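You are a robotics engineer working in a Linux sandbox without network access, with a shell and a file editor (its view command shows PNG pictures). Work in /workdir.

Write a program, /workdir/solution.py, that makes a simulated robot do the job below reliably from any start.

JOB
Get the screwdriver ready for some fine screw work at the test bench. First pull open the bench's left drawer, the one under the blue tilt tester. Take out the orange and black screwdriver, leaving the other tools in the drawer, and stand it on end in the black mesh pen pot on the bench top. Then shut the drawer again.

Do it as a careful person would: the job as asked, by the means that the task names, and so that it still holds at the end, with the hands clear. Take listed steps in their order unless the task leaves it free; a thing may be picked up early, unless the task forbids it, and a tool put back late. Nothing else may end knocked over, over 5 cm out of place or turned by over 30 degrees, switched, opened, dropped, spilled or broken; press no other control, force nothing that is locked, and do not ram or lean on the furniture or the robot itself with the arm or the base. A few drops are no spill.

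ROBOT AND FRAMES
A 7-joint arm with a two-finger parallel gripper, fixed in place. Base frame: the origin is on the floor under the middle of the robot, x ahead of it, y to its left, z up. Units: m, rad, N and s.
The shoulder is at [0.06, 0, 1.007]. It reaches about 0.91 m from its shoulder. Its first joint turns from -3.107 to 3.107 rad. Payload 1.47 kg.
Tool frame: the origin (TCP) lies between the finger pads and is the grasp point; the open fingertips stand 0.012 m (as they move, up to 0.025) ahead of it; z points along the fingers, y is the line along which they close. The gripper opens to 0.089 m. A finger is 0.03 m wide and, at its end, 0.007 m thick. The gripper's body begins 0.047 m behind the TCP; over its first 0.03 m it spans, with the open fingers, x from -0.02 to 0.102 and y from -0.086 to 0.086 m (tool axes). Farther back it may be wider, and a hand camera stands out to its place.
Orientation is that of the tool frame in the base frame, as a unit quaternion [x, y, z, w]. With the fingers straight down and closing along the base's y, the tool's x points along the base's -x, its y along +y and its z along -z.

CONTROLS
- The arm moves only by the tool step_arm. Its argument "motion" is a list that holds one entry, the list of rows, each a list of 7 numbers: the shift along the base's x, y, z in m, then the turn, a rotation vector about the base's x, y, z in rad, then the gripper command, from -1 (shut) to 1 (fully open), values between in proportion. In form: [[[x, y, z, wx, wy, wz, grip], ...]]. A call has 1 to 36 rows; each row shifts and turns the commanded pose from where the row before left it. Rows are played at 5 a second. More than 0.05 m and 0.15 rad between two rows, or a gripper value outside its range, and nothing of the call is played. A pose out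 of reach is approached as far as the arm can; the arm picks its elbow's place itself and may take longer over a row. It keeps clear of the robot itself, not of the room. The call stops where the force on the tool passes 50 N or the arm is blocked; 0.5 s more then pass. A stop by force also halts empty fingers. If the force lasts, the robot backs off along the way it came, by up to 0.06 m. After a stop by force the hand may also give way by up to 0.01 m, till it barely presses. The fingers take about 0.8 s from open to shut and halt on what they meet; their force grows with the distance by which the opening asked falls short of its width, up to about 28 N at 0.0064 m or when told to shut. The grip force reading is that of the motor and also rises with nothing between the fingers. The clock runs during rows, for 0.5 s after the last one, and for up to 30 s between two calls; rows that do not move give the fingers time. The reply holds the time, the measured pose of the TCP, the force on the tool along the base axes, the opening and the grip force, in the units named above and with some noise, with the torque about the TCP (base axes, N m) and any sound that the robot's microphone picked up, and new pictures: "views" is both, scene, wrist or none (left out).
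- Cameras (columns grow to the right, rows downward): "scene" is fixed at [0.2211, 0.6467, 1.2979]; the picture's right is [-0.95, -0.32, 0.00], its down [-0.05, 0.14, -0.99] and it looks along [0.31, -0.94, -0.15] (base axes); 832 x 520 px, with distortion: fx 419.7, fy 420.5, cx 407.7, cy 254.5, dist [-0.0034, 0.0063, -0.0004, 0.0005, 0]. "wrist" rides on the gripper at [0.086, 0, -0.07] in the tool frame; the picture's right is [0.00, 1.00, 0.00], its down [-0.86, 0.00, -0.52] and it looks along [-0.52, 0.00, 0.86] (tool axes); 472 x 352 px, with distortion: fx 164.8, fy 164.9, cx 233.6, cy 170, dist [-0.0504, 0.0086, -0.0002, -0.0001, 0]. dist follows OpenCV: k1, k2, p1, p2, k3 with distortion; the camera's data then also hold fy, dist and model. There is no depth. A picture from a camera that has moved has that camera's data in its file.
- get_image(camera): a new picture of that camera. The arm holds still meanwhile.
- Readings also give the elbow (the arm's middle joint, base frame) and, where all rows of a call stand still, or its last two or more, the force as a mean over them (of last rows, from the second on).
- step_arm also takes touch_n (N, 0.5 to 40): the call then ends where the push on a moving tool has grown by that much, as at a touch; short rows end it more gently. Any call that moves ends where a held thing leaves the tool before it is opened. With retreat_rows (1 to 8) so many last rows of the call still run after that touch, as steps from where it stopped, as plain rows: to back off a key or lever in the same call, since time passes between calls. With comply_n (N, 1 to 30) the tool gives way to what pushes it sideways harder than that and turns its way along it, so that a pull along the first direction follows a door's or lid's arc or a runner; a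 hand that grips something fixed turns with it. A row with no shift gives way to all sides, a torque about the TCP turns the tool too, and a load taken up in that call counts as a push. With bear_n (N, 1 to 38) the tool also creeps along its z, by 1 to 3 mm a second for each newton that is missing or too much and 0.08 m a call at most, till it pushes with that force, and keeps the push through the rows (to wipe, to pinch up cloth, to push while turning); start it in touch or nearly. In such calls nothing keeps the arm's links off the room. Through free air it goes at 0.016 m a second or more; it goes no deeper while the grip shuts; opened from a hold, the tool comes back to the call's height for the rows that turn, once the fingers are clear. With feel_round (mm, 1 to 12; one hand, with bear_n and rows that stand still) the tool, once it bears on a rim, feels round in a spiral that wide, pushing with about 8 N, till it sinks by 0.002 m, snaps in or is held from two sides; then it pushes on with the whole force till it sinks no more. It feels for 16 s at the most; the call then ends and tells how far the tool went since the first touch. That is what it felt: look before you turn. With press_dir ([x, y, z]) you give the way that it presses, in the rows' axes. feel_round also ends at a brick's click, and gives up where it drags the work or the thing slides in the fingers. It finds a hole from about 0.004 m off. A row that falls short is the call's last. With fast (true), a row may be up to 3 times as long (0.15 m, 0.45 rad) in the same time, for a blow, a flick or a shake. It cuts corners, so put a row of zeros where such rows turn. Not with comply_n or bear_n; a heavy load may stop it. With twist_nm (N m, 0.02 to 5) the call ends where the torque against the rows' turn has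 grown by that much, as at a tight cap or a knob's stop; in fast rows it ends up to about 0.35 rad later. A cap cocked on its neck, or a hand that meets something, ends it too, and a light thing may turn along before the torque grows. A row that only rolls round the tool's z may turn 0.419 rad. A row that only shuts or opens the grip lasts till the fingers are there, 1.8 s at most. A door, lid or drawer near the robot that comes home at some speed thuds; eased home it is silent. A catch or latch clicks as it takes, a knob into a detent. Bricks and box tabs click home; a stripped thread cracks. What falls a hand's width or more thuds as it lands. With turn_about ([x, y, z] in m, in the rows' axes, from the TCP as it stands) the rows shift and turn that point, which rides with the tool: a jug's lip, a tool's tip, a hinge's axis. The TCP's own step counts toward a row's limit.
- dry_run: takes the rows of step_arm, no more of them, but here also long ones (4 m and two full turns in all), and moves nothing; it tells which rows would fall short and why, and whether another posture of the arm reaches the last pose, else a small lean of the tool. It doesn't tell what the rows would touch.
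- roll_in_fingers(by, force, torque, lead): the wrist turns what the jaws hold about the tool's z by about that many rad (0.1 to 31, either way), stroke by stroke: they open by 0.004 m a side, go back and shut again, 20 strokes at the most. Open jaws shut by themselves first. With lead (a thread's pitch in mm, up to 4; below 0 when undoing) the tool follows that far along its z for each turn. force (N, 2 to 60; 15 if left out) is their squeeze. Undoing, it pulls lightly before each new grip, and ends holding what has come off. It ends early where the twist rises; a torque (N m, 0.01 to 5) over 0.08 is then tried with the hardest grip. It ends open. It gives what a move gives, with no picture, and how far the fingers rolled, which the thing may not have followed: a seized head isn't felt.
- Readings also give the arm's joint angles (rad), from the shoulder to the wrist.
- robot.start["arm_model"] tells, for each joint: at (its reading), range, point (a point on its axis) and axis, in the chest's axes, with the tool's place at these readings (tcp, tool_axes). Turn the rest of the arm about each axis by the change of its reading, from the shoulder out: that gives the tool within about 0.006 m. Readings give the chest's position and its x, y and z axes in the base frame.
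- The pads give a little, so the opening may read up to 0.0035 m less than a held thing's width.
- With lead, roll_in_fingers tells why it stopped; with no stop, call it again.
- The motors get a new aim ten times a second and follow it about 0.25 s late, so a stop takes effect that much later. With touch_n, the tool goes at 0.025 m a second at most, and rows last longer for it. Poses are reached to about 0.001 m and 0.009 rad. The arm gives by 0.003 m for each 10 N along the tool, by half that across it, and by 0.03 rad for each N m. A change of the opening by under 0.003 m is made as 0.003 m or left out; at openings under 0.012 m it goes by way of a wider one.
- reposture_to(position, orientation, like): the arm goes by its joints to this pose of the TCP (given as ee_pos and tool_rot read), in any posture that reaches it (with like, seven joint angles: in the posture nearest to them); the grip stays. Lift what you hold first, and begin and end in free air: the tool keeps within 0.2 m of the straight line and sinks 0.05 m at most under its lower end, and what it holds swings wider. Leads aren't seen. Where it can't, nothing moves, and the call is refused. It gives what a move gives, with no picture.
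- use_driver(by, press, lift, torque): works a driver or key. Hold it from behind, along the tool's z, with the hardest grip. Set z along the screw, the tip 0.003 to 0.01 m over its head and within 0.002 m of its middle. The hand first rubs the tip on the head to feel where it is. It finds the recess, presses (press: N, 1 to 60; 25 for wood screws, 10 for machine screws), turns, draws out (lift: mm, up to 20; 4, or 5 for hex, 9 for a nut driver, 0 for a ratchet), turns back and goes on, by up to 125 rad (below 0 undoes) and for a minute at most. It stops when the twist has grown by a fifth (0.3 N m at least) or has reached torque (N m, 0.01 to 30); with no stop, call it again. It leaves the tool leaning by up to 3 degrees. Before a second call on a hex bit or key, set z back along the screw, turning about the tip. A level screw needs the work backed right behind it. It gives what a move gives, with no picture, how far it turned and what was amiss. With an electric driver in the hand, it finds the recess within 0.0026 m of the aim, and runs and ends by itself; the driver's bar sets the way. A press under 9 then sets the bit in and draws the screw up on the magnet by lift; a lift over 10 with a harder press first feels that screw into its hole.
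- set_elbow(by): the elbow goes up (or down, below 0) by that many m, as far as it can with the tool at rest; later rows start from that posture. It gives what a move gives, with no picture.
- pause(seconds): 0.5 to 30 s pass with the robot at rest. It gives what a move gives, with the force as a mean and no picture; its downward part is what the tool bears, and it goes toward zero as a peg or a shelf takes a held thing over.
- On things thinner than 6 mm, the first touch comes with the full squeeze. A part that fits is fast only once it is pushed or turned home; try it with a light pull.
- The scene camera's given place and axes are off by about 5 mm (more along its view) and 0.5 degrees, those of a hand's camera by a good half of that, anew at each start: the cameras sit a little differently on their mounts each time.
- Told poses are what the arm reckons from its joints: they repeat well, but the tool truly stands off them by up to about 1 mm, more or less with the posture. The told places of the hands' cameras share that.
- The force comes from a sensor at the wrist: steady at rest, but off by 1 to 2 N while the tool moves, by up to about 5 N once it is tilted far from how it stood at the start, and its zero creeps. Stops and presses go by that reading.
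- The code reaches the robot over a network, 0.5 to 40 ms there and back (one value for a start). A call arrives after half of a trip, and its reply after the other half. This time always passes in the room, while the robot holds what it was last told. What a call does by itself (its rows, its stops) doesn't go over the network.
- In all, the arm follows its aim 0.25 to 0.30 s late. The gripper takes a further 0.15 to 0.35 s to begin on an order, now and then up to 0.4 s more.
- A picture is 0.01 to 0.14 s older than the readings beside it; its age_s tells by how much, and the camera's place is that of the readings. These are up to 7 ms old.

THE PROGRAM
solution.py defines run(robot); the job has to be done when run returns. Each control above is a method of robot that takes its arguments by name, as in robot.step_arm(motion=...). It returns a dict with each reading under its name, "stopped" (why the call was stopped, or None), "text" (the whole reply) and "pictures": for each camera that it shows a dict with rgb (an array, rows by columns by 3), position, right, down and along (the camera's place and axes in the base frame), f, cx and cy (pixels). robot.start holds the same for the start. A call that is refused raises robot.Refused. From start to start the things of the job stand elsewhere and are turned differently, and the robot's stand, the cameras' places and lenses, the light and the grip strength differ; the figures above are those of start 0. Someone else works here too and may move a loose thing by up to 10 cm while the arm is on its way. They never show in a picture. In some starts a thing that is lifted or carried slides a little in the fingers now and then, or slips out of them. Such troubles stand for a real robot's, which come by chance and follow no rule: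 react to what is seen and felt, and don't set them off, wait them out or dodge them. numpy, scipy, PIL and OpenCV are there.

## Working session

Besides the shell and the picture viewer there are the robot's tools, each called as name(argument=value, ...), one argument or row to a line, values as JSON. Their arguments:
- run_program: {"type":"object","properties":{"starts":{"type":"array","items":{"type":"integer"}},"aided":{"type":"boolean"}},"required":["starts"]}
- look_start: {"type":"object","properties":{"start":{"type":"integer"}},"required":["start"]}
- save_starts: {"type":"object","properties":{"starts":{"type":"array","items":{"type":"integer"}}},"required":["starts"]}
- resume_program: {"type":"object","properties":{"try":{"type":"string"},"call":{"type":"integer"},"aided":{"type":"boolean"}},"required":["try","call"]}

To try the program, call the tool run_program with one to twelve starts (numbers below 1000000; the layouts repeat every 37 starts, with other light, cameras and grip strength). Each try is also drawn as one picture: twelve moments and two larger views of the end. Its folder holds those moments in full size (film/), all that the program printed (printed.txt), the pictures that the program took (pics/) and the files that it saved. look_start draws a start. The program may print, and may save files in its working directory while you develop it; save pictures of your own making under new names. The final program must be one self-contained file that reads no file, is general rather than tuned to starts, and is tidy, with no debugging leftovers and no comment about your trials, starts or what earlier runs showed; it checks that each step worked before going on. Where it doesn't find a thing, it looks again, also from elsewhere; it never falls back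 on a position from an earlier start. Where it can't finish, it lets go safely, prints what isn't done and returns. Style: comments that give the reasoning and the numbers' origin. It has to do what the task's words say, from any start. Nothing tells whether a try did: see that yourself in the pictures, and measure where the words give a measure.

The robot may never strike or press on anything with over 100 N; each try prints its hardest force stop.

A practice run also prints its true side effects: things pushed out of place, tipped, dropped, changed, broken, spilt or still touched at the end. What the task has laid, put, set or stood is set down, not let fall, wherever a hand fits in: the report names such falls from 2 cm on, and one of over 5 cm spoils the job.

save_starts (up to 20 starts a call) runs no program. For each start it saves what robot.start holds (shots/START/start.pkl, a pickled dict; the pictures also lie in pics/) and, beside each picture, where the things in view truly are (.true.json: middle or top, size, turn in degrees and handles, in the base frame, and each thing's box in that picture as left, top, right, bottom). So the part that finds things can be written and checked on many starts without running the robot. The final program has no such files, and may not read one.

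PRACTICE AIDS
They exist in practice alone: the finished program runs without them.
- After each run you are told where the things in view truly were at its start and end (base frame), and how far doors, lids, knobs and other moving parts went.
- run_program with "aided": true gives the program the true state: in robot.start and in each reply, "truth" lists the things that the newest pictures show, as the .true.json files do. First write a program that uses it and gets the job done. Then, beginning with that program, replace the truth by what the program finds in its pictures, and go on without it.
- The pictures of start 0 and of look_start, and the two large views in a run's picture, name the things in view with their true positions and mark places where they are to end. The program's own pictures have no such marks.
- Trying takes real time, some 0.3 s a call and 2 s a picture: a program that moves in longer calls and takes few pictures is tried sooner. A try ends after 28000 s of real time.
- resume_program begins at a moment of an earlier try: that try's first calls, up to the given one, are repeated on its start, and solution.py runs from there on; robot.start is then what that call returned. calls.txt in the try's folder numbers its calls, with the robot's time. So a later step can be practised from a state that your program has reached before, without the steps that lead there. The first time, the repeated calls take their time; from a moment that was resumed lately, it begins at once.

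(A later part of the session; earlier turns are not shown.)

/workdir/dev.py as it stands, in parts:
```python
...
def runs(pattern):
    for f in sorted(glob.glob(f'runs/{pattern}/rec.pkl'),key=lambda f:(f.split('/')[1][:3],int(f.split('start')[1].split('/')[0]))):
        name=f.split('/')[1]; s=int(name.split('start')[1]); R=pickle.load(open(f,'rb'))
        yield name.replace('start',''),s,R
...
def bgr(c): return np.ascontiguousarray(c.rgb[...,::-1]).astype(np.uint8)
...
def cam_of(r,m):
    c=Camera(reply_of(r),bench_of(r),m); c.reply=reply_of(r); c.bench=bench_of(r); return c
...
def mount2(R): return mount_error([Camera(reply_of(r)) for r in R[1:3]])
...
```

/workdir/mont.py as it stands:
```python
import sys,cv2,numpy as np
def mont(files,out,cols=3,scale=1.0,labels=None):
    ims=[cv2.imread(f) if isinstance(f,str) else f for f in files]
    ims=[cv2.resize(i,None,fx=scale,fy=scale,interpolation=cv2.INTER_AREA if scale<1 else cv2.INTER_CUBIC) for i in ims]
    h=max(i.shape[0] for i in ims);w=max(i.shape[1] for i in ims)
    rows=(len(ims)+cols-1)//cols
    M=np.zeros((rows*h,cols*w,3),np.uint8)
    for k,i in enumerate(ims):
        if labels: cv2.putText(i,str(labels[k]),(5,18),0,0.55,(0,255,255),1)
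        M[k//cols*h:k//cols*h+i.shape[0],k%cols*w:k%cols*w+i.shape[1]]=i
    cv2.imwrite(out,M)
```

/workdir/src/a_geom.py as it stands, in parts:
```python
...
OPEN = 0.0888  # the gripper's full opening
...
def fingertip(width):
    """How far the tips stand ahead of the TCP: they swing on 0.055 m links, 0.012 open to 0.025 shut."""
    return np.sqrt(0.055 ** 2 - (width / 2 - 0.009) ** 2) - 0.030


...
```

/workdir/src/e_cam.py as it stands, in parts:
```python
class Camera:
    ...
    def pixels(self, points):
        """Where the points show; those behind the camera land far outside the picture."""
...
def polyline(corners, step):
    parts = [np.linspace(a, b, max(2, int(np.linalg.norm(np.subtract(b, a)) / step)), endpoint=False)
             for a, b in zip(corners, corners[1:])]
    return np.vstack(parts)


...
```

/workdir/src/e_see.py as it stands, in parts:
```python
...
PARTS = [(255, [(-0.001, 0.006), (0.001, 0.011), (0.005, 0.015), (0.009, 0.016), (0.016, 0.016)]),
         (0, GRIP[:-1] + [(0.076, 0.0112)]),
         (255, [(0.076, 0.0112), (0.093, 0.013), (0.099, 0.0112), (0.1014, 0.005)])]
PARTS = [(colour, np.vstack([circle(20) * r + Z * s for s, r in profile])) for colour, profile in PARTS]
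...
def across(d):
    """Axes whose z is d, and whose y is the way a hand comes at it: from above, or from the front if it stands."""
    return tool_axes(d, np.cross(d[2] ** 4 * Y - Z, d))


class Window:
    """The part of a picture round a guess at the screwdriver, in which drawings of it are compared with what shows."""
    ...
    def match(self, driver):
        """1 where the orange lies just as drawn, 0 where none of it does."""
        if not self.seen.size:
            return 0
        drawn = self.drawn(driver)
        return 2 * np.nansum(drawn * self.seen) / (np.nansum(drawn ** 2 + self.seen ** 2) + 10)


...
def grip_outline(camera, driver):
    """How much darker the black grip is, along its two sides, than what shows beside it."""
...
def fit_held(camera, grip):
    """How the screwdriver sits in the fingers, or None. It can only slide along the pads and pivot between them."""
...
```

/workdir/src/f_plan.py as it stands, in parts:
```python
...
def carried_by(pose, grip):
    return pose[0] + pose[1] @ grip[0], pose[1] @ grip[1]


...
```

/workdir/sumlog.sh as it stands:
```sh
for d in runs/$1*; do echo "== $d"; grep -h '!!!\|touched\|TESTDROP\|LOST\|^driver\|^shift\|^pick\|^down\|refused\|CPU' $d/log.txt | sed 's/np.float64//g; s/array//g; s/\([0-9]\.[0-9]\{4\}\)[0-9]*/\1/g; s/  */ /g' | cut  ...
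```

```bash
cd /workdir && sh sumlog.sh 020 130
```

```text
== runs/020_start32
driver [-0.225 -0.337 0.764] [ 0.599 0.799 -0.056] 251
pick (([0.123, 0. , 0.017]), ([-1., -0., 0.])) (0.02, 0.006, (0.0079), (0.0291)) [-0.034 -0.045 -0.998]
TESTDROP put_in_pot 6 14 [ 0.158 -0.113 1. ] [0.217 0.189 0.958]
LOST None
!!! the screwdriver slipped out of the fingers
driver [ 0.17 -0.079 0.753] [0.785 0.252 0.567] 255
shift (([-0.035, 0. , 0.007]), ([ 1., -0., -0.])) (0.044, 0.033, (0.016), (0.0172)) [ 0.501 0.282 -0.818] [-0.26 -0.049 -0.01 ]
driver [-0.103 -0.115 0.764] [ 0.998 -0.017 -0.056] 260
pick (([ 0.123, -0. , 0.017]), ([-1., 0., 0.])) (0.02, 0.006, (0.0079), (0.0414)) [-0.056 0.001 -0.998]
TESTDROP sight_pot 5 13 [-0.005 -0.163 0.967] [0.935 0.246 0.254]
LOST None
!!! the screwdriver slipped out of the fingers
driver [ 0.014 -0.149 0.764] [ 0.972 0.227 -0.056] 242
shift (([ 0.06 , -0. , 0.014]), ([-1., -0., -0.])) (0.042, 0.031, (0.0099), (0.0516)) [-0.054 -0.013 -0.998] [-0.114 0.02 -0. ]
driver [-0.1 -0.109 0.764] [ 0.993 -0.104 -0.056] 256
pick (([0.123, 0. , 0.017]), ([-1., 0., 0.])) (0.02, 0.006, (0.0079), (0.0468)) [-0.056 0.006 -0.998]
LOST stopped in row 7: the held thing left the tool; the commanded pose is now the measured one
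!!! the screwdriver slipped out of the fingers
driver [-0.088 -0.116 0.764] [ 0.991 -0.119 -0.056] 256
pick (([0.123, 0. , 0.017]), ([-1., -0., -0.])) (0.02, 0.006, (0.0079), (0.0515)) [-0.056 0.007 -0.998]
TESTDROP put_in_pot 9 15 [ 0.157 -0.076 1.013] [0.071 0.054 0.996]
LOST None
!!! the screwdriver slipped out of the fingers
driver [ 0.12 -0.105 0.78 ] [ 0.545 -0.83 -0.119] 164
shift (([0.06 , 0. , 0.016]), ([-1., -0., 0.])) (0.042, 0.031, (0.0079), (0.0492)) [-0.065 0.099 -0.993] [-0.296 -0.029 -0.013]
driver [-0.179 -0.134 0.764] [ 0.545 -0.837 -0.056] 255
pick (([0.123, 0. , 0.017]), ([-1., -0., 0.])) (0.02, 0.006, (0.0079), (0.0515)) [-0.03 0.047 -0.998]
down [0.159 0.011 0.904] [-0.4, -0.2, 0.0]
CPU 66.6072
== runs/020_start33
driver [-0.236 -0.327 0.764] [ 0.252 0.966 -0.056] 242
pick (([ 0.123, -0. , 0.017]), ([-1., 0., 0.])) (0.02, 0.006, (0.0079), (0.0213)) [-0.014 -0.054 -0.998]
TESTDROP put_in_pot 9 14 [ 0.16 -0.064 1.021] [-0.002 0.006 1. ]
LOST None
!!! the screwdriver slipped out of the fingers
driver [ 0.158 -0.062 0.747] [ 0.001 -0.014 1. ] 248
pick (([0.114, 0. , 0.069]), ([-0.883, -0. , -0.469])) (0.02, 0.006, (0.016), (0.0244)) [ 0. 0.89 -0.457]
TESTDROP put_in_pot 10 14 [ 0.155 -0.051 1.02 ] [-0.004 0.004 1. ]
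LOST None
!!! the screwdriver slipped out of the fingers
driver [ 0.154 -0.049 0.746] [-0.01 -0.013 1. ] 250
pick (([0.114, 0. , 0.069]), ([-0.883, -0. , -0.469])) (0.02, 0.006, (0.016), (0.0103)) [-0.004 0.889 -0.458]
TESTDROP sight_pot 6 11 [ 0.096 -0.175 0.955] [-0.004 0.496 0.868]
LOST None
!!! the screwdriver slipped out of the fingers
driver [ 0.11 -0.148 0.78 ] [ 0.786 0.598 -0.159] 229
pick (([0.123, 0. , 0.002]), ([-0.993, -0. , 0.122])) (0.02, 0.006, (0.0079), (0.0110)) [-0.172 0.172 -0.97 ]
down [0.154 0.013 0.901] [-1.0, 2.0, -0.1]
CPU 40.8375
== runs/020_start34
refused it found no way there; nothing moved
refused it found no way there; nothing moved
driver [-0.247 -0.278 0.764] [ 0.994 -0.089 -0.056] 244
pick (([0.123, 0. , 0.017]), ([-1., -0., -0.])) (0.02, 0.006, (0.0079), (0.0104)) [-0.056 0.005 -0.998]
TESTDROP sight_pot 12 19 [ 0.039 -0.246 0.979] [0.704 0.564 0.431]
LOST None
!!! the screwdriver slipped out of the fingers
driver [ 0.055 -0.22 0.764] [ 0.78 0.623 -0.056] 242
shift (([-0.06 , -0. , 0.014]), ([1., 0., 0.])) (0.042, 0.031, (0.0099), (0.0530)) [-0.044 -0.035 -0.998] [-0.027 -0.019 -0. ]
LOST stopped in row 5: the held thing left the tool; the commanded pose is now the measured one
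!!! the screwdriver slipped out of the fingers
driver [ 0.057 -0.225 0.764] [ 0.759 0.649 -0.056] 239
shift (([-0.06 , 0. , 0.014]), ([ 1., -0., 0.])) (0.042, 0.031, (0.0099), (0.0530)) [-0.042 -0.036 -0.998] [-0.025 -0.016 -0. ]
driver [ 0.071 -0.263 0.764] [ 0.076 0.996 -0.056] 246
pick (([0.123, 0. , 0.017]), ([-1., -0., 0.])) (0.02, 0.006, (0.0079), (0.0503)) [-0.004 -0.056 -0.998]
TESTDROP pick 7 9 [ 0.069 -0.272 0.908] [ 0.072 0.996 -0.059]
LOST None
!!! the screwdriver slipped out of the fingers
driver [ 0.066 -0.264 0.764] [ 0.103 0.993 -0.056] 250
pick (([0.123, 0. , 0.017]), ([-1., 0., -0.])) (0.02, 0.006, (0.0079), (0.0515)) [-0.006 -0.056 -0.998]
LOST stopped in row 7: the held thing left the tool; the commanded pose is now the measured one
!!! the screwdriver slipped out of the fingers
driver [ 0.08 -0.255 0.764] [ 0.026 0.998 -0.056] 250
pick (([0.123, 0. , 0.017]), ([-1., 0., 0.])) (0.02, 0.006, (0.0079), (0.0426)) [-0.001 -0.056 -0.998]
LOST stopped in row 6: the held thing left the tool; the commanded pose is now the measured one
!!! the screwdriver slipped out of the fingers
driver [ 0.076 -0.264 0.764] [ 0.013 0.998 -0.056] 244
pick (([0.123, 0. , 0.017]), ([-1., -0., 0.])) (0.02, 0.006, (0.0079), (0.0512)) [-0.001 -0.056 -0.998]
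!!! the pen pot cannot be seen or reached
driver [ 0.072 -0.264 0.764] [ 0.023 0.998 -0.056] 252
pick (([ 0.123, -0. , 0.017]), ([-1., -0., 0.])) (0.02, 0.006, (0.0079), (0.0513)) [-0.001 -0.056 -0.998]
touched short by 0.0010 0.0079 [0.2, -0.4, -0.3]
!!! the pen pot cannot be seen or reached
LOST stopped in row 5: the held thing left the tool; the commanded pose is now the measured one
driver [ 0.079 -0.263 0.764] [-0.019 0.998 -0.056] 255
pick (([ 0.123, -0. , 0.017]), ([-1., 0., -0.])) (0.02, 0.006, (0.0079), (0.0503)) [ 0.001 -0.056 -0.998]
!!! the pen pot cannot be seen or reached
driver [ 0.075 -0.263 0.764] [-0.018 0.998 -0.056] 249
pick (([ 0.123, -0. , 0.017]), ([-1., -0., -0.])) (0.02, 0.006, (0.0079), (0.0505)) [ 0.001 -0.056 -0.998]
LOST stopped in row 6: the held thing left the tool; the commanded pose is now the measured one
!!! the screwdriver slipped out of the fingers
driver [ 0.079 -0.262 0.764] [-0.036 0.998 -0.056] 253
pick (([ 0.123, -0. , 0.017]), ([-1., -0., 0.])) (0.02, 0.006, (0.0079), (0.0495)) [ 0.002 -0.056 -0.998]
LOST stopped in row 7: the held thing left the tool; the commanded pose is now the measured one
!!! the screwdriver slipped out of the fingers
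driver [ 0.07 -0.195 0.764] [-0.071 0.996 -0.056] 248
shift (([-0.035, -0. , 0.011]), ([1., 0., 0.])) (0.044, 0.033, (0.0119), (0.0256)) [ 0.004 -0.056 -0.998] [-0.002 -0.046 0. ]
driver [ 0.067 -0.242 0.764] [-0.067 0.996 -0.056] 249
pick (([ 0.123, -0. , 0.017]), ([-1., 0., 0.])) (0.02, 0.006, (0.0079), (0.0294)) [ 0.004 -0.056 -0.998]
LOST stopped in row 6: the held thing left the tool; the commanded pose is now the measured one
!!! the screwdriver slipped out of the fingers
driver [ 0.069 -0.253 0.764] [-0.089 0.994 -0.056] 249
pick (([0.123, 0. , 0.017]), ([-1., -0., -0.])) (0.02, 0.006, (0.0079), (0.0409)) [ 0.005 -0.056 -0.998]
down [0.156 0.024 0.906] [-1.2, -0.1, -0.1]
CPU 88.1713
== runs/020_start35
refused it found no way there; nothing moved
driver [-0.162 -0.317 0.764] [-0.106 0.993 -0.056] 265
pick (([ 0.123, -0. , 0.017]), ([-1., 0., -0.])) (0.02, 0.006, (0.0079), (0.0477)) [ 0.006 -0.056 -0.998]
TESTDROP pick 7 9 [-0.164 -0.315 0.908] [-0.115 0.992 -0.054]
LOST None
!!! the screwdriver slipped out of the fingers
driver [-0.243 -0.299 0.764] [ 0.224 0.973 -0.056] 250
pick (([ 0.123, -0. , 0.017]), ([-1., -0., -0.])) (0.02, 0.006, (0.0079), (0.0109)) [-0.013 -0.054 -0.998]
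TESTDROP sight_pot 11 21 [-0. -0.254 0.979] [0.31 0.886 0.345]
LOST None
!!! the screwdriver slipped out of the fingers
driver [-0.058 -0.184 0.764] [ 0.649 0.759 -0.056] 249
shift (([-0.036, -0. , 0.009]), ([0.985, 0. , 0.174])) (0.044, 0.033, (0.0079), (0.0492)) [-0.014 0.168 -0.986] [-0.048 -0.113 -0.
driver [-0.104 -0.298 0.764] [ 0.64 0.766 -0.056] 244
pick (([0.123, 0. , 0.017]), ([-1., 0., 0.])) (0.02, 0.006, (0.0079), (0.0515)) [-0.036 -0.043 -0.998]
TESTDROP sight_pot 5 14 [ 0.004 -0.274 0.962] [0.563 0.798 0.214]
LOST None
!!! the screwdriver slipped out of the fingers
driver [ 0.028 -0.259 0.764] [ 0.511 0.858 -0.056] 254
shift (([-0.035, 0. , 0.011]), ([1., 0., 0.])) (0.044, 0.033, (0.0119), (0.0524)) [-0.029 -0.048 -0.998] [-0.1 -0.049 0. ]
driver [-0.071 -0.308 0.764] [ 0.507 0.86 -0.056] 248
pick (([ 0.123, -0. , 0.017]), ([-1., 0., -0.])) (0.02, 0.006, (0.0079), (0.0515)) [-0.028 -0.048 -0.998]
down [0.156 0.018 0.902] [0.3, 0.3, 1.8]
CPU 46.7524
== runs/020_start36
driver [-0.017 -0.098 0.764] [-0.997 0.051 -0.056] 251
pick (([0.123, 0. , 0.017]), ([-1., 0., -0.])) (0.02, 0.006, (0.0079), (0.0153)) [ 0.056 -0.003 -0.998]
TESTDROP pick 6 9 [-0.019 -0.107 0.885] [-0.997 0.051 -0.056]
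LOST None
!!! the screwdriver slipped out of the fingers
driver [-0.025 -0.108 0.764] [-0.996 0.075 -0.056] 261
pick (([0.123, 0. , 0.017]), ([-1., -0., -0.])) (0.02, 0.006, (0.0079), (0.0218)) [ 0.056 -0.004 -0.998]
TESTDROP put_in_pot 4 14 [ 0.159 -0.149 0.992] [-0.356 0.29 0.889]
LOST None
!!! the screwdriver slipped out of the fingers
driver [ 0.126 -0.126 0.764] [-0.893 0.446 -0.056] 260
pick (([0.123, 0. , 0.02 ]), ([-1., -0., -0.])) (0.02, 0.006, (0.0049), (0.0176)) [ 0.157 0.192 -0.969]
TESTDROP sight_pot 6 11 [ 0.116 -0.203 0.975] [-0.624 0.667 0.408]
LOST None
!!! the screwdriver slipped out of the fingers
driver [ 0.097 -0.178 0.764] [-0.664 0.746 -0.056] 260
pick (([ 0.123, -0. , 0.002]), ([-0.993, 0. , 0.122])) (0.02, 0.006, (0.0079), (0.0193)) [-0.044 0.049 -0.998]
down [0.155 0.015 0.903] [-3.0, -1.6, 0.1]
CPU 35.5837
== runs/020_start5
driver [-0.113 -0.278 0.764] [-0.522 0.851 -0.056] 242
pick (([ 0.123, -0. , 0.017]), ([-1., 0., 0.])) (0.02, 0.006, (0.0079), (0.0489)) [ 0.029 -0.048 -0.998]
LOST stopped in row 5: the held thing left the tool; the commanded pose is now the measured one
!!! the screwdriver slipped out of the fingers
driver [-0.114 -0.276 0.764] [-0.494 0.868 -0.056] 238
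pick (([ 0.123, -0. , 0.017]), ([-1., -0., 0.])) (0.02, 0.006, (0.0079), (0.0512)) [ 0.028 -0.049 -0.998]
TESTDROP sight_pot 11 14 [ 0.069 -0.221 0.983] [-0.365 0.758 0.541]
LOST None
!!! the screwdriver slipped out of the fingers
driver [ 0.04 -0.183 0.764] [-0.369 0.928 -0.056] 245
shift (([-0.035, 0. , 0.011]), ([ 1., -0., 0.])) (0.044, 0.033, (0.0119), (0.0207)) [ 0.021 -0.052 -0.998] [ 0.038 -0.091 0. ]
driver [ 0.079 -0.274 0.764] [-0.368 0.928 -0.056] 245
pick (([0.123, 0. , 0.017]), ([-1., -0., 0.])) (0.02, 0.006, (0.0079), (0.0515)) [ 0.021 -0.052 -0.998]
TESTDROP put_in_pot 4 14 [ 0.133 -0.144 0.993] [-0.198 0.422 0.884]
LOST None
!!! the screwdriver slipped out of the fingers
driver [ 0.108 -0.123 0.764] [-0.85 0.524 -0.056] 217
shift (([-0.035, 0. , 0.014]), ([ 1., -0., -0.])) (0.044, 0.033, (0.0089), (0.0241)) [ 0.111 0.075 -0.991] [-0.022 -0.11 -0. ]
driver [ 0.086 -0.236 0.764] [-0.847 0.529 -0.056] 252
pick (([0.123, 0. , 0.017]), ([-1., -0., -0.])) (0.02, 0.006, (0.0079), (0.0515)) [ 0.047 -0.03 -0.998]
TESTDROP pick 2 9 [ 0.088 -0.24 0.799] [-0.845 0.533 -0.054]
LOST None
!!! the screwdriver slipped out of the fingers
driver [ 0.099 -0.206 0.764] [-0.917 0.395 -0.056] 248
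pick (([0.123, 0. , 0.017]), ([-1., -0., 0.])) (0.02, 0.006, (0.0079), (0.0515)) [ 0.051 -0.022 -0.998]
down [0.16 0.015 0.903] [-3.3, 1.0, -3.1]
CPU 47.8906
```

```bash
cd /workdir && grep -n -B22 -A6 'pen pot cannot' runs/020_start34/log.txt | cut -c1-220 | head -90
```

```text
134-SNAP 37 approach t 342.9 drv [ 0.08  -0.257  0.762] [0.031 1.    0.   ] inhand pot [0.156 0.021]
135-   close [ 0.077 -0.255  0.764] [ 0.03   0.998 -0.056] 0.9710165336677982
136-pinch screwdriver 0.0059 [-0.2, 0.0, -0.3]
137-LOST stopped in row 6: the held thing left the tool; the commanded pose is now the measured one
138-!!! the screwdriver slipped out of the fingers
139-begin 0 5 cost 0.00 total 0.86 ease 2.64 [ 1.012  0.896 -2.18   2.455  0.708  0.88   0.007] 1 360.4
140-SNAP 38 find_screwdriver t 361.4 drv [ 0.077 -0.265  0.762] [0.013 1.    0.   ] inhand pot [0.156 0.021]
141-begin 0 5 cost 0.00 total 0.13 ease 2.65 [ 0.823  0.899 -1.802  2.244  0.782  0.771  0.226] 1 362.8
142-SNAP 39 find_screwdriver t 363.7 drv [ 0.077 -0.265  0.762] [0.013 1.    0.   ] inhand pot [0.156 0.021]
143-begin 0 5 cost 0.00 total 0.25 ease 1.76 [ 0.989  0.813 -2.386  2.694  0.792  0.635 -0.39 ] 1 366.0
144-SNAP 40 find_screwdriver t 367.0 drv [ 0.077 -0.265  0.762] [0.013 1.    0.   ] inhand pot [0.156 0.021]
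145-   fits [(array([ 0.076, -0.264,  0.764]), array([0.93, 0.93, 0.93])), (array([ 0.076, -0.264,  0.764]), array([0.93, 0.93, 0.93])), (array([ 0.077, -0.264,  0.763]), array([0.93, 0.93, 0.93])), (array([ 0.076, -0.26
146-driver [ 0.076 -0.264  0.764] [ 0.013  0.998 -0.056] 244
147-begin 2 40 cost 0.56 total 1.38 ease 1.08 [ 0.766 -0.794 -1.873  1.765 -0.772  1.262 -2.442] 1 378.5
148-pick (array([0.123, 0.   , 0.017]), array([-1., -0.,  0.])) (0.02, 0.006, np.float64(0.007999999999999993), np.float64(0.051218079193181325)) [-0.001 -0.056 -0.998]
149-SNAP 41 approach t 381.5 drv [ 0.077 -0.265  0.762] [0.013 1.    0.   ] inhand pot [0.156 0.021]
150-   close [ 0.073 -0.264  0.764] [ 0.021  0.998 -0.056] 0.9658829180080104
151-SNAP 42 approach t 385.5 drv [ 0.077 -0.265  0.762] [0.013 1.    0.   ] inhand pot [0.156 0.021]
152-   close [ 0.073 -0.264  0.764] [ 0.023  0.998 -0.056] 0.9717149717205681
153-pinch screwdriver 0.0059 [0.2, -0.3, -0.2]
154-SNAP 43 look_in_hand/pick t 394.2 drv [ 0.072 -0.274  0.927] [0.013 1.    0.   ] inhand [ 0.123 -0.     0.017] [-0.999  0.008 -0.051] pot [0.156 0.021]
155-   held [ 0.997 -0.175 -1.059 12.552] 0.7324503738639573
156:!!! the pen pot cannot be seen or reached
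157-begin 0 1 cost 0.00 total 0.00 ease 2.03 [ 0.682 -0.737 -1.737  1.757 -0.717  1.359 -2.437] 1 394.2
158-begin 0 5 cost 0.00 total 0.84 ease 2.63 [ 0.715  0.701 -2.106  2.425  1.457  0.237 -0.906] 1 413.5
159-SNAP 44 find_pot t 414.5 drv [ 0.073 -0.265  0.762] [0.013 1.    0.   ] inhand pot [0.156 0.021]
160-begin 0 5 cost 0.00 total 0.17 ease 2.61 [ 0.626  0.945 -1.866  2.304  1.259  0.325 -0.386] 1 415.9
161-SNAP 45 find_pot t 416.9 drv [ 0.073 -0.265  0.762] [0.013 1.    0.   ] inhand pot [0.156 0.021]
162-   pot [0.155 0.021] 0.9810875717926878
163-in pot? [array([-0.001, -0.1  ,  1.121]), array([0.075, 0.062, 0.958])]
164-begin 0 5 cost 0.00 total 0.23 ease 2.63 [ 0.885  1.043 -2.133  2.434  0.876  1.001 -0.113] 1 420.2
165-SNAP 46 find_screwdriver t 421.2 drv [ 0.073 -0.265  0.762] [0.013 1.    0.   ] inhand pot [0.156 0.021]
166-begin 0 5 cost 0.00 total 0.12 ease 2.65 [ 0.764  1.078 -1.826  2.221  0.973  0.905  0.108] 1 422.5
167-SNAP 47 find_screwdriver t 423.5 drv [ 0.073 -0.265  0.762] [0.013 1.    0.   ] inhand pot [0.156 0.021]
168-begin 0 5 cost 0.00 total 0.23 ease 1.85 [ 0.805  0.954 -2.259  2.667  0.999  0.784 -0.534] 1 425.0
169-SNAP 48 find_screwdriver t 426.0 drv [ 0.073 -0.265  0.762] [0.013 1.    0.   ] inhand pot [0.156 0.021]
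170-   fits [(array([ 0.072, -0.264,  0.765]), array([0.93, 0.93, 0.94])), (array([ 0.072, -0.264,  0.765]), array([0.92, 0.92, 0.94])), (array([ 0.073, -0.264,  0.762]), array([0.93, 0.93, 0.93])), (array([ 0.072, -0.26
171-driver [ 0.072 -0.264  0.764] [ 0.023  0.998 -0.056] 252
172-begin 2 40 cost 0.56 total 1.39 ease 1.08 [ 0.775 -0.788 -1.881  1.764 -0.764  1.257 -2.431] 1 436.0
173-pick (array([ 0.123, -0.   ,  0.017]), array([-1., -0.,  0.])) (0.02, 0.006, np.float64(0.007999999999999993), np.float64(0.05136615366476139)) [-0.001 -0.056 -0.998]
174-SNAP 49 approach t 439.0 drv [ 0.073 -0.265  0.762] [0.013 1.    0.   ] inhand pot [0.156 0.021]
175-   close [ 0.069 -0.264  0.764] [ 0.026  0.998 -0.056] 0.96580490233444
176-SNAP 50 approach t 442.9 drv [ 0.073 -0.265  0.762] [0.013 1.    0.   ] inhand pot [0.156 0.021]
177-   close [ 0.069 -0.264  0.764] [ 0.028  0.998 -0.056] 0.9715724486042084
178-touched short by 0.0010587716147918082 0.007999999999999993 [0.2, -0.4, -0.3]
179-pinch screwdriver 0.0059 [-0.2, -0.3, -0.5]
180-SNAP 51 look_in_hand/pick t 452.6 drv [ 0.07  -0.272  0.929] [ 0.013  1.    -0.018] inhand [ 0.124 -0.     0.017] [-0.999  0.009 -0.047] pot [0.156 0.021]
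181-   held [ 0.135 -0.074 -0.148 13.798] 0.7252497985671874
182:!!! the pen pot cannot be seen or reached
183-begin 0 1 cost 0.00 total 0.00 ease 1.92 [ 0.708 -0.758 -1.742  1.731 -0.726  1.385 -2.427] 1 452.6
184-LOST stopped in row 5: the held thing left the tool; the commanded pose is now the measured one
185-begin 0 5 cost 0.00 total 0.84 ease 2.62 [ 0.714  0.703 -2.104  2.425  1.457  0.238 -0.904] 1 467.6
186-SNAP 52 find_pot t 468.6 drv [ 0.08  -0.265  0.762] [-0.041  0.999  0.   ] inhand pot [0.156 0.021]
187-begin 0 5 cost 0.00 total 0.17 ease 2.59 [ 0.626  0.945 -1.865  2.304  1.257  0.324 -0.383] 1 470.0
188-SNAP 53 find_pot t 471.0 drv [ 0.08  -0.265  0.762] [-0.041  0.999  0.   ] inhand pot [0.156 0.021]
189-   pot [0.155 0.021] 0.9769997706248469
190-in pot? []
191-begin 0 5 cost 0.00 total 0.23 ease 2.63 [ 0.887  1.041 -2.133  2.435  0.874  0.999 -0.111] 1 474.3
192-SNAP 54 find_screwdriver t 475.2 drv [ 0.08  -0.265  0.762] [-0.041  0.999  0.   ] inhand pot [0.156 0.021]
193-begin 0 5 cost 0.00 total 0.12 ease 2.63 [ 0.764  1.078 -1.826  2.221  0.973  0.905  0.108] 1 476.4
194-SNAP 55 find_screwdriver t 477.4 drv [ 0.08  -0.265  0.762] [-0.041  0.999  0.   ] inhand pot [0.156 0.021]
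195-begin 0 5 cost 0.00 total 0.23 ease 1.85 [ 0.805  0.954 -2.259  2.667  0.999  0.784 -0.534] 1 479.7
196-SNAP 56 find_screwdriver t 481.4 drv [ 0.08  -0.265  0.762] [-0.041  0.999  0.   ] inhand pot [0.156 0.021]
197-   fits [(array([ 0.079, -0.263,  0.764]), array([0.93, 0.93, 0.93])), (array([ 0.079, -0.263,  0.764]), array([0.93, 0.93, 0.93])), (array([ 0.079, -0.263,  0.764]), array([0.92, 0.93, 0.93])), (array([ 0.079, -0.26
198-driver [ 0.079 -0.263  0.764] [-0.019  0.998 -0.056] 255
199-begin 2 40 cost 0.56 total 1.40 ease 1.10 [ 0.77  -0.805 -1.867  1.758 -0.784  1.272 -2.465] 1 491.6
200-pick (array([ 0.123, -0.   ,  0.017]), array([-1.,  0., -0.])) (0.02, 0.006, np.float64(0.007999999999999993), np.float64(0.05030573207675696)) [ 0.001 -0.056 -0.998]
201-SNAP 57 approach t 494.5 drv [ 0.08  -0.265  0.762] [-0.041  0.999  0.   ] inhand pot [0.156 0.021]
202-   close [ 0.076 -0.263  0.764] [-0.024  0.998 -0.056] 0.9650650253337352
203-SNAP 58 approach t 498.5 drv [ 0.08  -0.265  0.762] [-0.041  0.999  0.   ] inhand pot [0.156 0.021]
204-   close [ 0.076 -0.263  0.764] [-0.022  0.998 -0.056] 0.9721123298521914
205-pinch screwdriver 0.0059 [0.1, -0.5, -0.6]
206-SNAP 59 look_in_hand/pick t 507.4 drv [ 0.076 -0.273  0.926] [-0.041  0.999  0.018] inhand [ 0.123 -0.001  0.019] [-0.998  0.016 -0.063] pot [0.156 0.021]
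207-   held [ 0.418  0.139 -0.028 11.837] 0.7565419922224006
208:!!! the pen pot cannot be seen or reached
209-begin 0 1 cost 0.00 total 0.00 ease 1.98 [ 0.688 -0.753 -1.726  1.753 -0.736  1.369 -2.467] 1 507.4
210-begin 0 5 cost 0.00 total 0.85 ease 2.62 [ 0.714  0.703 -2.104  2.425  1.456  0.238 -0.903] 1 527.1
211-SNAP 60 find_pot t 528.1 drv [ 0.076 -0.265  0.762] [-0.041  0.999  0.   ] inhand pot [0.156 0.021]
212-begin 0 5 cost 0.00 total 0.17 ease 2.62 [ 0.625  0.946 -1.865  2.303  1.258  0.326 -0.384] 1 529.5
213-SNAP 61 find_pot t 530.5 drv [ 0.076 -0.265  0.762] [-0.041  0.999  0.   ] inhand pot [0.156 0.021]
214-   pot [0.155 0.021] 0.9648544596124329
```

```bash
cd /workdir && cat t27.py && cat > t29.py <<'E'
from dev import *
for name,s,R in runs('020_start34'):
    m=mount2(R); ims=[]
    for i in (43,51,59):
        c=cam_of(R[i],m); grip=(np.array([.123,0,.017]),-X)
        g=fit_held(c,grip); print(g)
        im=cv2.resize(bgr(c),None,fx=2,fy=2)
        o=np.nan_to_num(c.orange); o=cv2.resize(np.dstack([o]*3)*255,None,fx=2,fy=2).astype(np.uint8)
        for gg,col in ((grip,(0,255,0)),(g,(255,0,255))):
            d=carried_by(c.tool,gg)
            for colour,pts in PARTS:
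                px=c.pixels(d[0]+pts@across(d[1]).T)*2+.5
                cv2.polylines(im,[cv2.convexHull(px.astype(np.int32))],True,col,1)
            print(Window(c,d,0.035).match(d),Window(c,d,0).match(d),grip_outline(c,d))
        ims.append(np.hstack([im,o]))
    cv2.imwrite('v/m.png',np.vstack(ims[:2]))
E
python t29.py
```

```text
from dev import *
import dev
LG=[]; dev.log=lambda *a:LG.append(a)
L=[];N=[];H=[]
for name,s,R in runs('01[67]_*'):
    m=mount2(R)
    for i,r in enumerate(R):
        if r[0].startswith('look_in_hand') and r[6]>0.004:
            c=cam_of(r,m); t=seen_from(c.tool,true_driver(c.reply,c.bench))
            g=(np.array([.123,0,.017]),-X) if t[1][2]<0.03 else (np.array([.123,0,.002]),unit([-.993,0,.122]))
            e=fit_held(c,g); H.append([*LG[-1][1],LG[-1][2]])
            if e is None or abs(LG[-1][1][3])>4 or abs(LG[-1][1][0])>5:
                print(name,i,LG[-1],t); im=bgr(c); o=c.orange
                L+= [im,np.dstack([np.isnan(o)*120,np.nan_to_num(o)*255,np.nan_to_num(o)*255]).astype(np.uint8)]; N+=[name,'']
print(len(H),np.mean(H,0),np.std(H,0),np.min(H,0),np.max(H,0))
if L: mont(L[:6],'v/m.png',2,.8,N)
(array([ 0.12 ,  0.   , -0.013]), array([-0.97 ,  0.   ,  0.242]))
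0.8138560856297349 0.8765041155779595 -0.036333524
0.7039164634264367 0.7281225213313232 0.29978326
(array([ 0.119,  0.   , -0.012]), array([-0.972,  0.   ,  0.233]))
0.8103002821718729 0.87765321204147 -0.04258759
0.701684767396395 0.7280529257527821 0.30254498
(array([ 0.12,  0.  , -0.01]), array([-0.976,  0.   ,  0.219]))
0.8129317430338742 0.8702349746589492 -0.045665093
0.7250463294912537 0.7544852349778348 0.29764992
```

View /workdir/v/m.png

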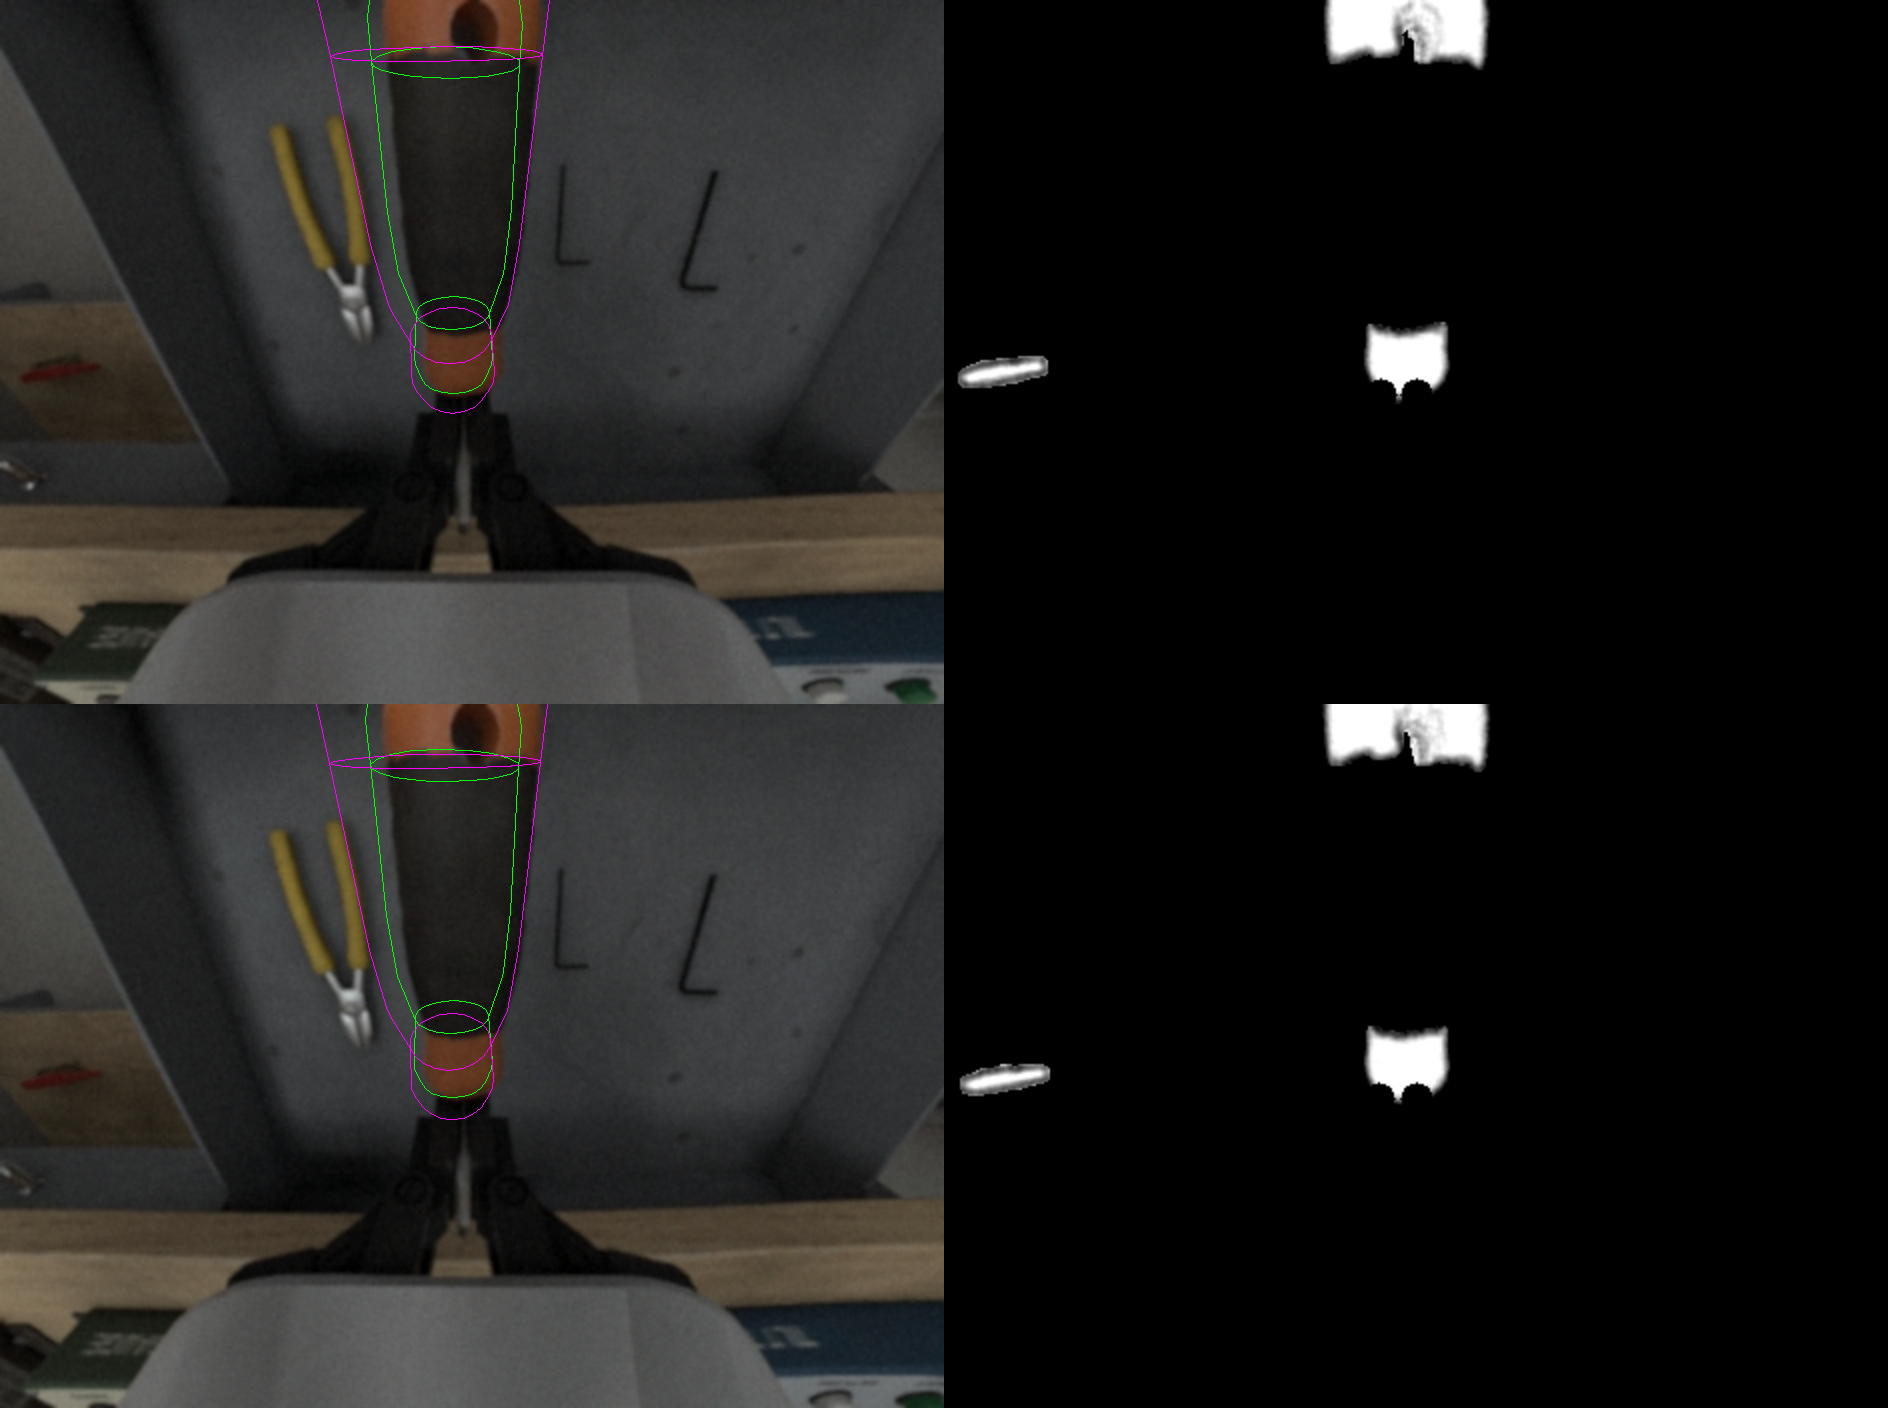

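```bash
cd /workdir && grep -H '^bench' runs/020*/log.txt runs/01[67]*/log.txt | cut -c1-150 && cat > t30.py <<'E'
from dev import *
for name,s,R in runs('020_start34'):
    m=mount2(R); ims=[]; print(m)
    x, y, tip = 0.0145, OPEN / 2, fingertip(OPEN)
    right = polyline([(x, y + 0.008, tip - 0.011), (x, y + 0.008, tip), (x, y, tip), (-x, y, tip), (-x, y, -0.01)], 0.0015)
    outlines = np.array([right, (right * [1, -1, 1])[::-1]])
    for i in (1,2):
        c=cam_of(R[i],m); im=cv2.resize(bgr(c),None,fx=3,fy=3)
        for o in outlines:
            cv2.polylines(im,[(c.pixels(c.tool[0]+o@c.tool[1].T)*3+1).astype(np.int32)],False,(0,255,0),1)
        ims.append(im[450:900])
    cv2.imwrite('v/m.png',np.vstack(ims))
E
python t30.py
```

```text
runs/020_start32/log.txt:bench [  0.187  -0.715 179.775] [-1.962 -2.558 -2.744]
runs/020_start32/log.txt:bench [  0.187  -0.716 179.786] [-1.937 -2.599 -2.819]
runs/020_start33/log.txt:bench [  0.138  -0.668 179.957] [ 5.754 -2.81   2.571]
runs/020_start33/log.txt:bench [  0.136  -0.669 180.137] [ 5.772 -2.878  2.842]
runs/020_start34/log.txt:bench [  0.236  -0.664 179.544] [ 3.44 -2.57 -6.72]
runs/020_start34/log.txt:bench [  0.236  -0.665 179.718] [ 3.32  -2.733 -6.666]
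runs/020_start35/log.txt:bench [  0.238  -0.664 180.07 ] [-1.504 -1.048 -4.979]
runs/020_start35/log.txt:bench [  0.238  -0.665 180.303] [-1.358 -1.092 -5.055]
runs/020_start36/log.txt:bench [  0.138  -0.716 179.486] [ 0.372 -2.202 -0.867]
runs/020_start36/log.txt:bench [  0.137  -0.717 179.617] [ 0.516 -2.34  -0.912]
runs/020_start5/log.txt:bench [  0.189  -0.715 179.632] [-0.008 -2.27  -1.542]
runs/020_start5/log.txt:bench [  0.188  -0.716 179.724] [-0.111 -2.153 -1.373]
runs/016_start29/log.txt:bench [  0.187  -0.664 179.738] [1.272 0.201 0.699]
runs/016_start29/log.txt:bench [  0.187  -0.664 179.882] [1.123 0.144 0.471]
runs/016_start30/log.txt:bench [  0.186  -0.667 179.775] [ 3.244  4.72  -4.175]
runs/016_start30/log.txt:bench [  0.185  -0.668 179.965] [ 3.02   4.7   -4.236]
runs/016_start31/log.txt:bench [  0.136  -0.715 179.763] [ 0.465 -0.617  2.951]
runs/016_start31/log.txt:bench [  0.136  -0.717 180.038] [ 0.541 -0.651  3.125]
runs/017_start1/log.txt:bench [  0.189  -0.665 180.105] [2.755 1.862 1.234]
runs/017_start1/log.txt:bench [  0.189  -0.667 180.169] [2.779 1.679 0.899]
runs/017_start32/log.txt:bench [  0.188  -0.715 179.77 ] [-1.995 -2.558 -2.812]
runs/017_start32/log.txt:bench [  0.187  -0.716 179.803] [-1.962 -2.759 -2.919]
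runs/017_start33/log.txt:bench [  0.138  -0.669 179.974] [ 5.728 -2.891  2.219]
runs/017_start33/log.txt:bench [  0.136  -0.669 180.142] [ 5.766 -2.952  2.694]
runs/017_start34/log.txt:bench [  0.236  -0.664 179.612] [ 3.546 -2.575 -6.815]
runs/017_start34/log.txt:bench [  0.237  -0.665 179.715] [ 3.171 -2.847 -6.511]
runs/017_start35/log.txt:bench [  0.239  -0.664 180.01 ] [-1.454 -1.162 -5.157]
runs/017_start35/log.txt:bench [  0.238  -0.665 180.259] [-1.369 -1.166 -5.06 ]
runs/017_start36/log.txt:bench [  0.138  -0.717 179.458] [ 0.688 -2.755 -0.913]
runs/017_start36/log.txt:bench [  0.137  -0.718 179.598] [ 0.536 -2.724 -0.887]
[ 0.003 -0.003 -0.007]
```

View /workdir/v/m.png

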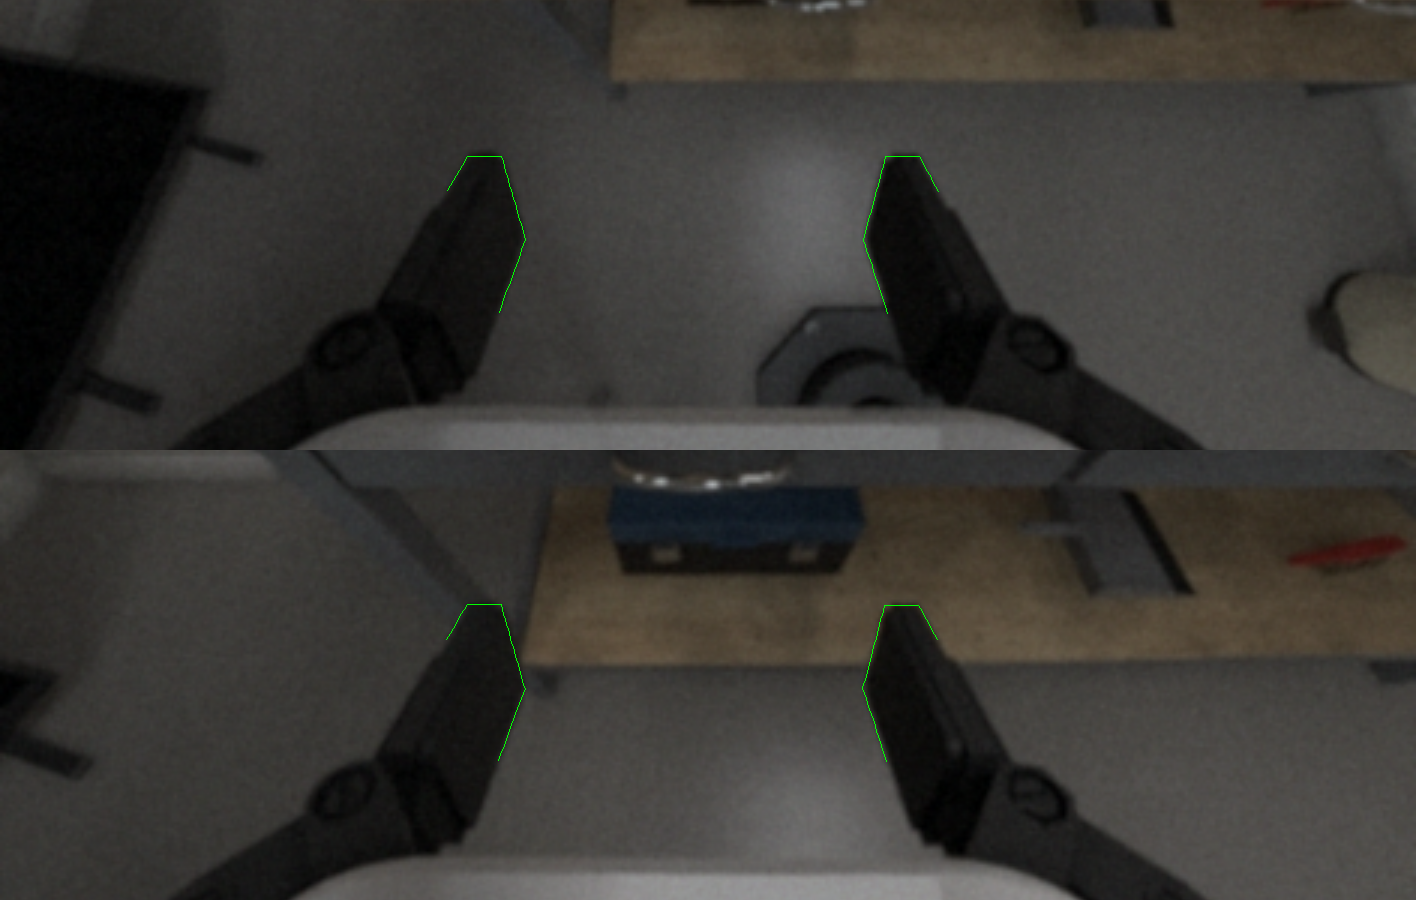

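```bash
cd /workdir && cat > t31.py <<'E'
from dev import *
for name,s,R in runs('020_start34'):
    m=mount2(R)
    for i in (1,2,43,51):
      for mm in (m*0,m):
        c=cam_of(R[i],mm); P,A=c.tool
        print(i,(c.position-P)@A*1000, c.centre, c.focal,(c.axes@A).round(4).tolist())
        print('   ',c.pixels(P+np.array([[0,0,.012],[0,0,.024],[.035,0,.017],[.11,0,.017]])@A.T).tolist())
E
python t31.py; grep 'held\|inhand \[' runs/020_start34/log.txt | cut -c1-200 | sed 's/drv.*inhand/ /'
```

```text
1 [ 86.145  -1.35  -69.252] [233.6 170. ] [164.8 164.9] [[0.0004, 1.0, 0.0012], [-0.8567, 0.0009, -0.516], [-0.516, -0.0008, 0.8567]]
    [[235.62406327659664, 215.89395152917737], [235.47879574530464, 203.9817652575418], [235.94649867573384, 168.864528076413], [237.31153850557988, 3.8893861310821194]]
1 [ 91.928   1.972 -73.549] [233.6 170. ] [164.8 164.9] [[0.0004, 1.0, 0.0012], [-0.8567, 0.0009, -0.516], [-0.516, -0.0008, 0.8567]]
    [[230.99889870121893, 217.06789805587852], [231.21659500947433, 205.6769260778014], [230.68462239500798, 173.14943715290994], [229.2536276995275, 25.013894410939287]]
2 [ 85.911  -1.004 -69.46 ] [233.6 170. ] [164.8 164.9] [[-0.0007, 1.0, 0.0019], [-0.8563, 0.0004, -0.5164], [-0.5164, -0.0019, 0.8563]]
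    [[235.3556462055235, 215.33502500428096], [235.24400564468806, 203.46688428352408], [235.57959346219317, 168.26758732225986], [236.51892426272374, 3.128944796906268]]
2 [ 91.691   2.327 -73.751] [233.6 170. ] [164.8 164.9] [[-0.0007, 1.0, 0.0019], [-0.8563, 0.0004, -0.5164], [-0.5164, -0.0019, 0.8563]]
    [[230.74868056028484, 216.53894980333803], [230.99667623210482, 205.1871856419731], [230.3443879561412, 172.58675141544103], [228.5381247131213, 24.305893929201403]]
43 [ 85.906   1.263 -69.514] [233.6 170. ] [164.8 164.9] [[0.0008, 1.0, 0.0], [-0.8555, 0.0007, -0.5178], [-0.5178, 0.0003, 0.8555]]
    [[231.68605466034765, 214.9880985425087], [231.8416316366549, 203.13700612900863], [231.46185275324996, 167.94874673783735], [230.40824540453556, 2.664536399603435]]
43 [ 91.698   4.579 -73.802] [233.6 170. ] [164.8 164.9] [[0.0008, 1.0, 0.0], [-0.8555, 0.0007, -0.5178], [-0.5178, 0.0003, 0.8555]]
    [[227.2838782757656, 216.20749427331347], [227.76896224237288, 204.8712989186622], [226.48348155409886, 172.286096203957], [222.962434684798, 23.918353342595566]]
51 [ 85.663   1.356 -69.385] [233.6 170. ] [164.8 164.9] [[-0.0004, 1.0, -0.0014], [-0.8561, -0.0011, -0.5168], [-0.5168, 0.0009, 0.8561]]
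    [[231.53116448491744, 215.08825862709085], [231.67665701435985, 203.21645613703217], [231.2010526303368, 167.9070708062065], [229.7620427715157, 2.1024416659929557]]
51 [ 91.446   4.673 -73.685] [233.6 170. ] [164.8 164.9] [[-0.0004, 1.0, -0.0014], [-0.8561, -0.0011, -0.5168], [-0.5168, 0.0009, 0.8561]]
    [[227.12797612676576, 216.30458222210626], [227.60447770324663, 204.9499188042597], [226.2284169577165, 172.25612639412742], [222.3588997484116, 23.450152407930545]]
SNAP 10 look_in_hand/pick t 122.8   [0.121 0.    0.02 ] [-0.997 -0.003 -0.076] pot [0.156 0.021]
   held [ 0.323  2.287 -0.126  0.001] 0.9724646584057078
LOST stopped in row 5: the held thing left the tool; the commanded pose is now the measured one
LOST stopped in row 7: the held thing left the tool; the commanded pose is now the measured one
LOST stopped in row 6: the held thing left the tool; the commanded pose is now the measured one
SNAP 43 look_in_hand/pick t 394.2   [ 0.123 -0.     0.017] [-0.999  0.008 -0.051] pot [0.156 0.021]
   held [ 0.997 -0.175 -1.059 12.552] 0.7324503738639573
SNAP 51 look_in_hand/pick t 452.6   [ 0.124 -0.     0.017] [-0.999  0.009 -0.047] pot [0.156 0.021]
   held [ 0.135 -0.074 -0.148 13.798] 0.7252497985671874
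LOST stopped in row 5: the held thing left the tool; the commanded pose is now the measured one
SNAP 59 look_in_hand/pick t 507.4   [ 0.123 -0.001  0.019] [-0.998  0.016 -0.063] pot [0.156 0.021]
   held [ 0.418  0.139 -0.028 11.837] 0.7565419922224006
LOST stopped in row 6: the held thing left the tool; the commanded pose is now the measured one
LOST stopped in row 7: the held thing left the tool; the commanded pose is now the measured one
LOST stopped in row 6: the held thing left the tool; the commanded pose is now the measured one
SNAP 87 look_in_hand/pick t 735.8   [ 0.124 -0.     0.018] [-0.998  0.004 -0.061] pot [0.156 0.021]
   held [ 0.631  3.162  0.107 -0.423] 0.9473463138063527
SNAP 88 look_in_hand/sight_pot t 740.8   [0.124 0.    0.019] [-0.998 -0.012 -0.064] pot [0.156 0.021]
   held [ 1.02   3.107 -0.242  0.241] 0.9678504379490734
SNAP 89 look_in_hand/put_in_pot t 745.7   [ 0.13  -0.001  0.021] [-0.997 -0.002 -0.074] pot [0.156 0.021]
   held [ 6.307  2.974  0.638 -1.155] 0.9475608400818483
SNAP 90 put_in_pot t 752.8   [ 0.133 -0.001  0.02 ] [-0.997  0.007 -0.072] pot [0.156 0.021]
```

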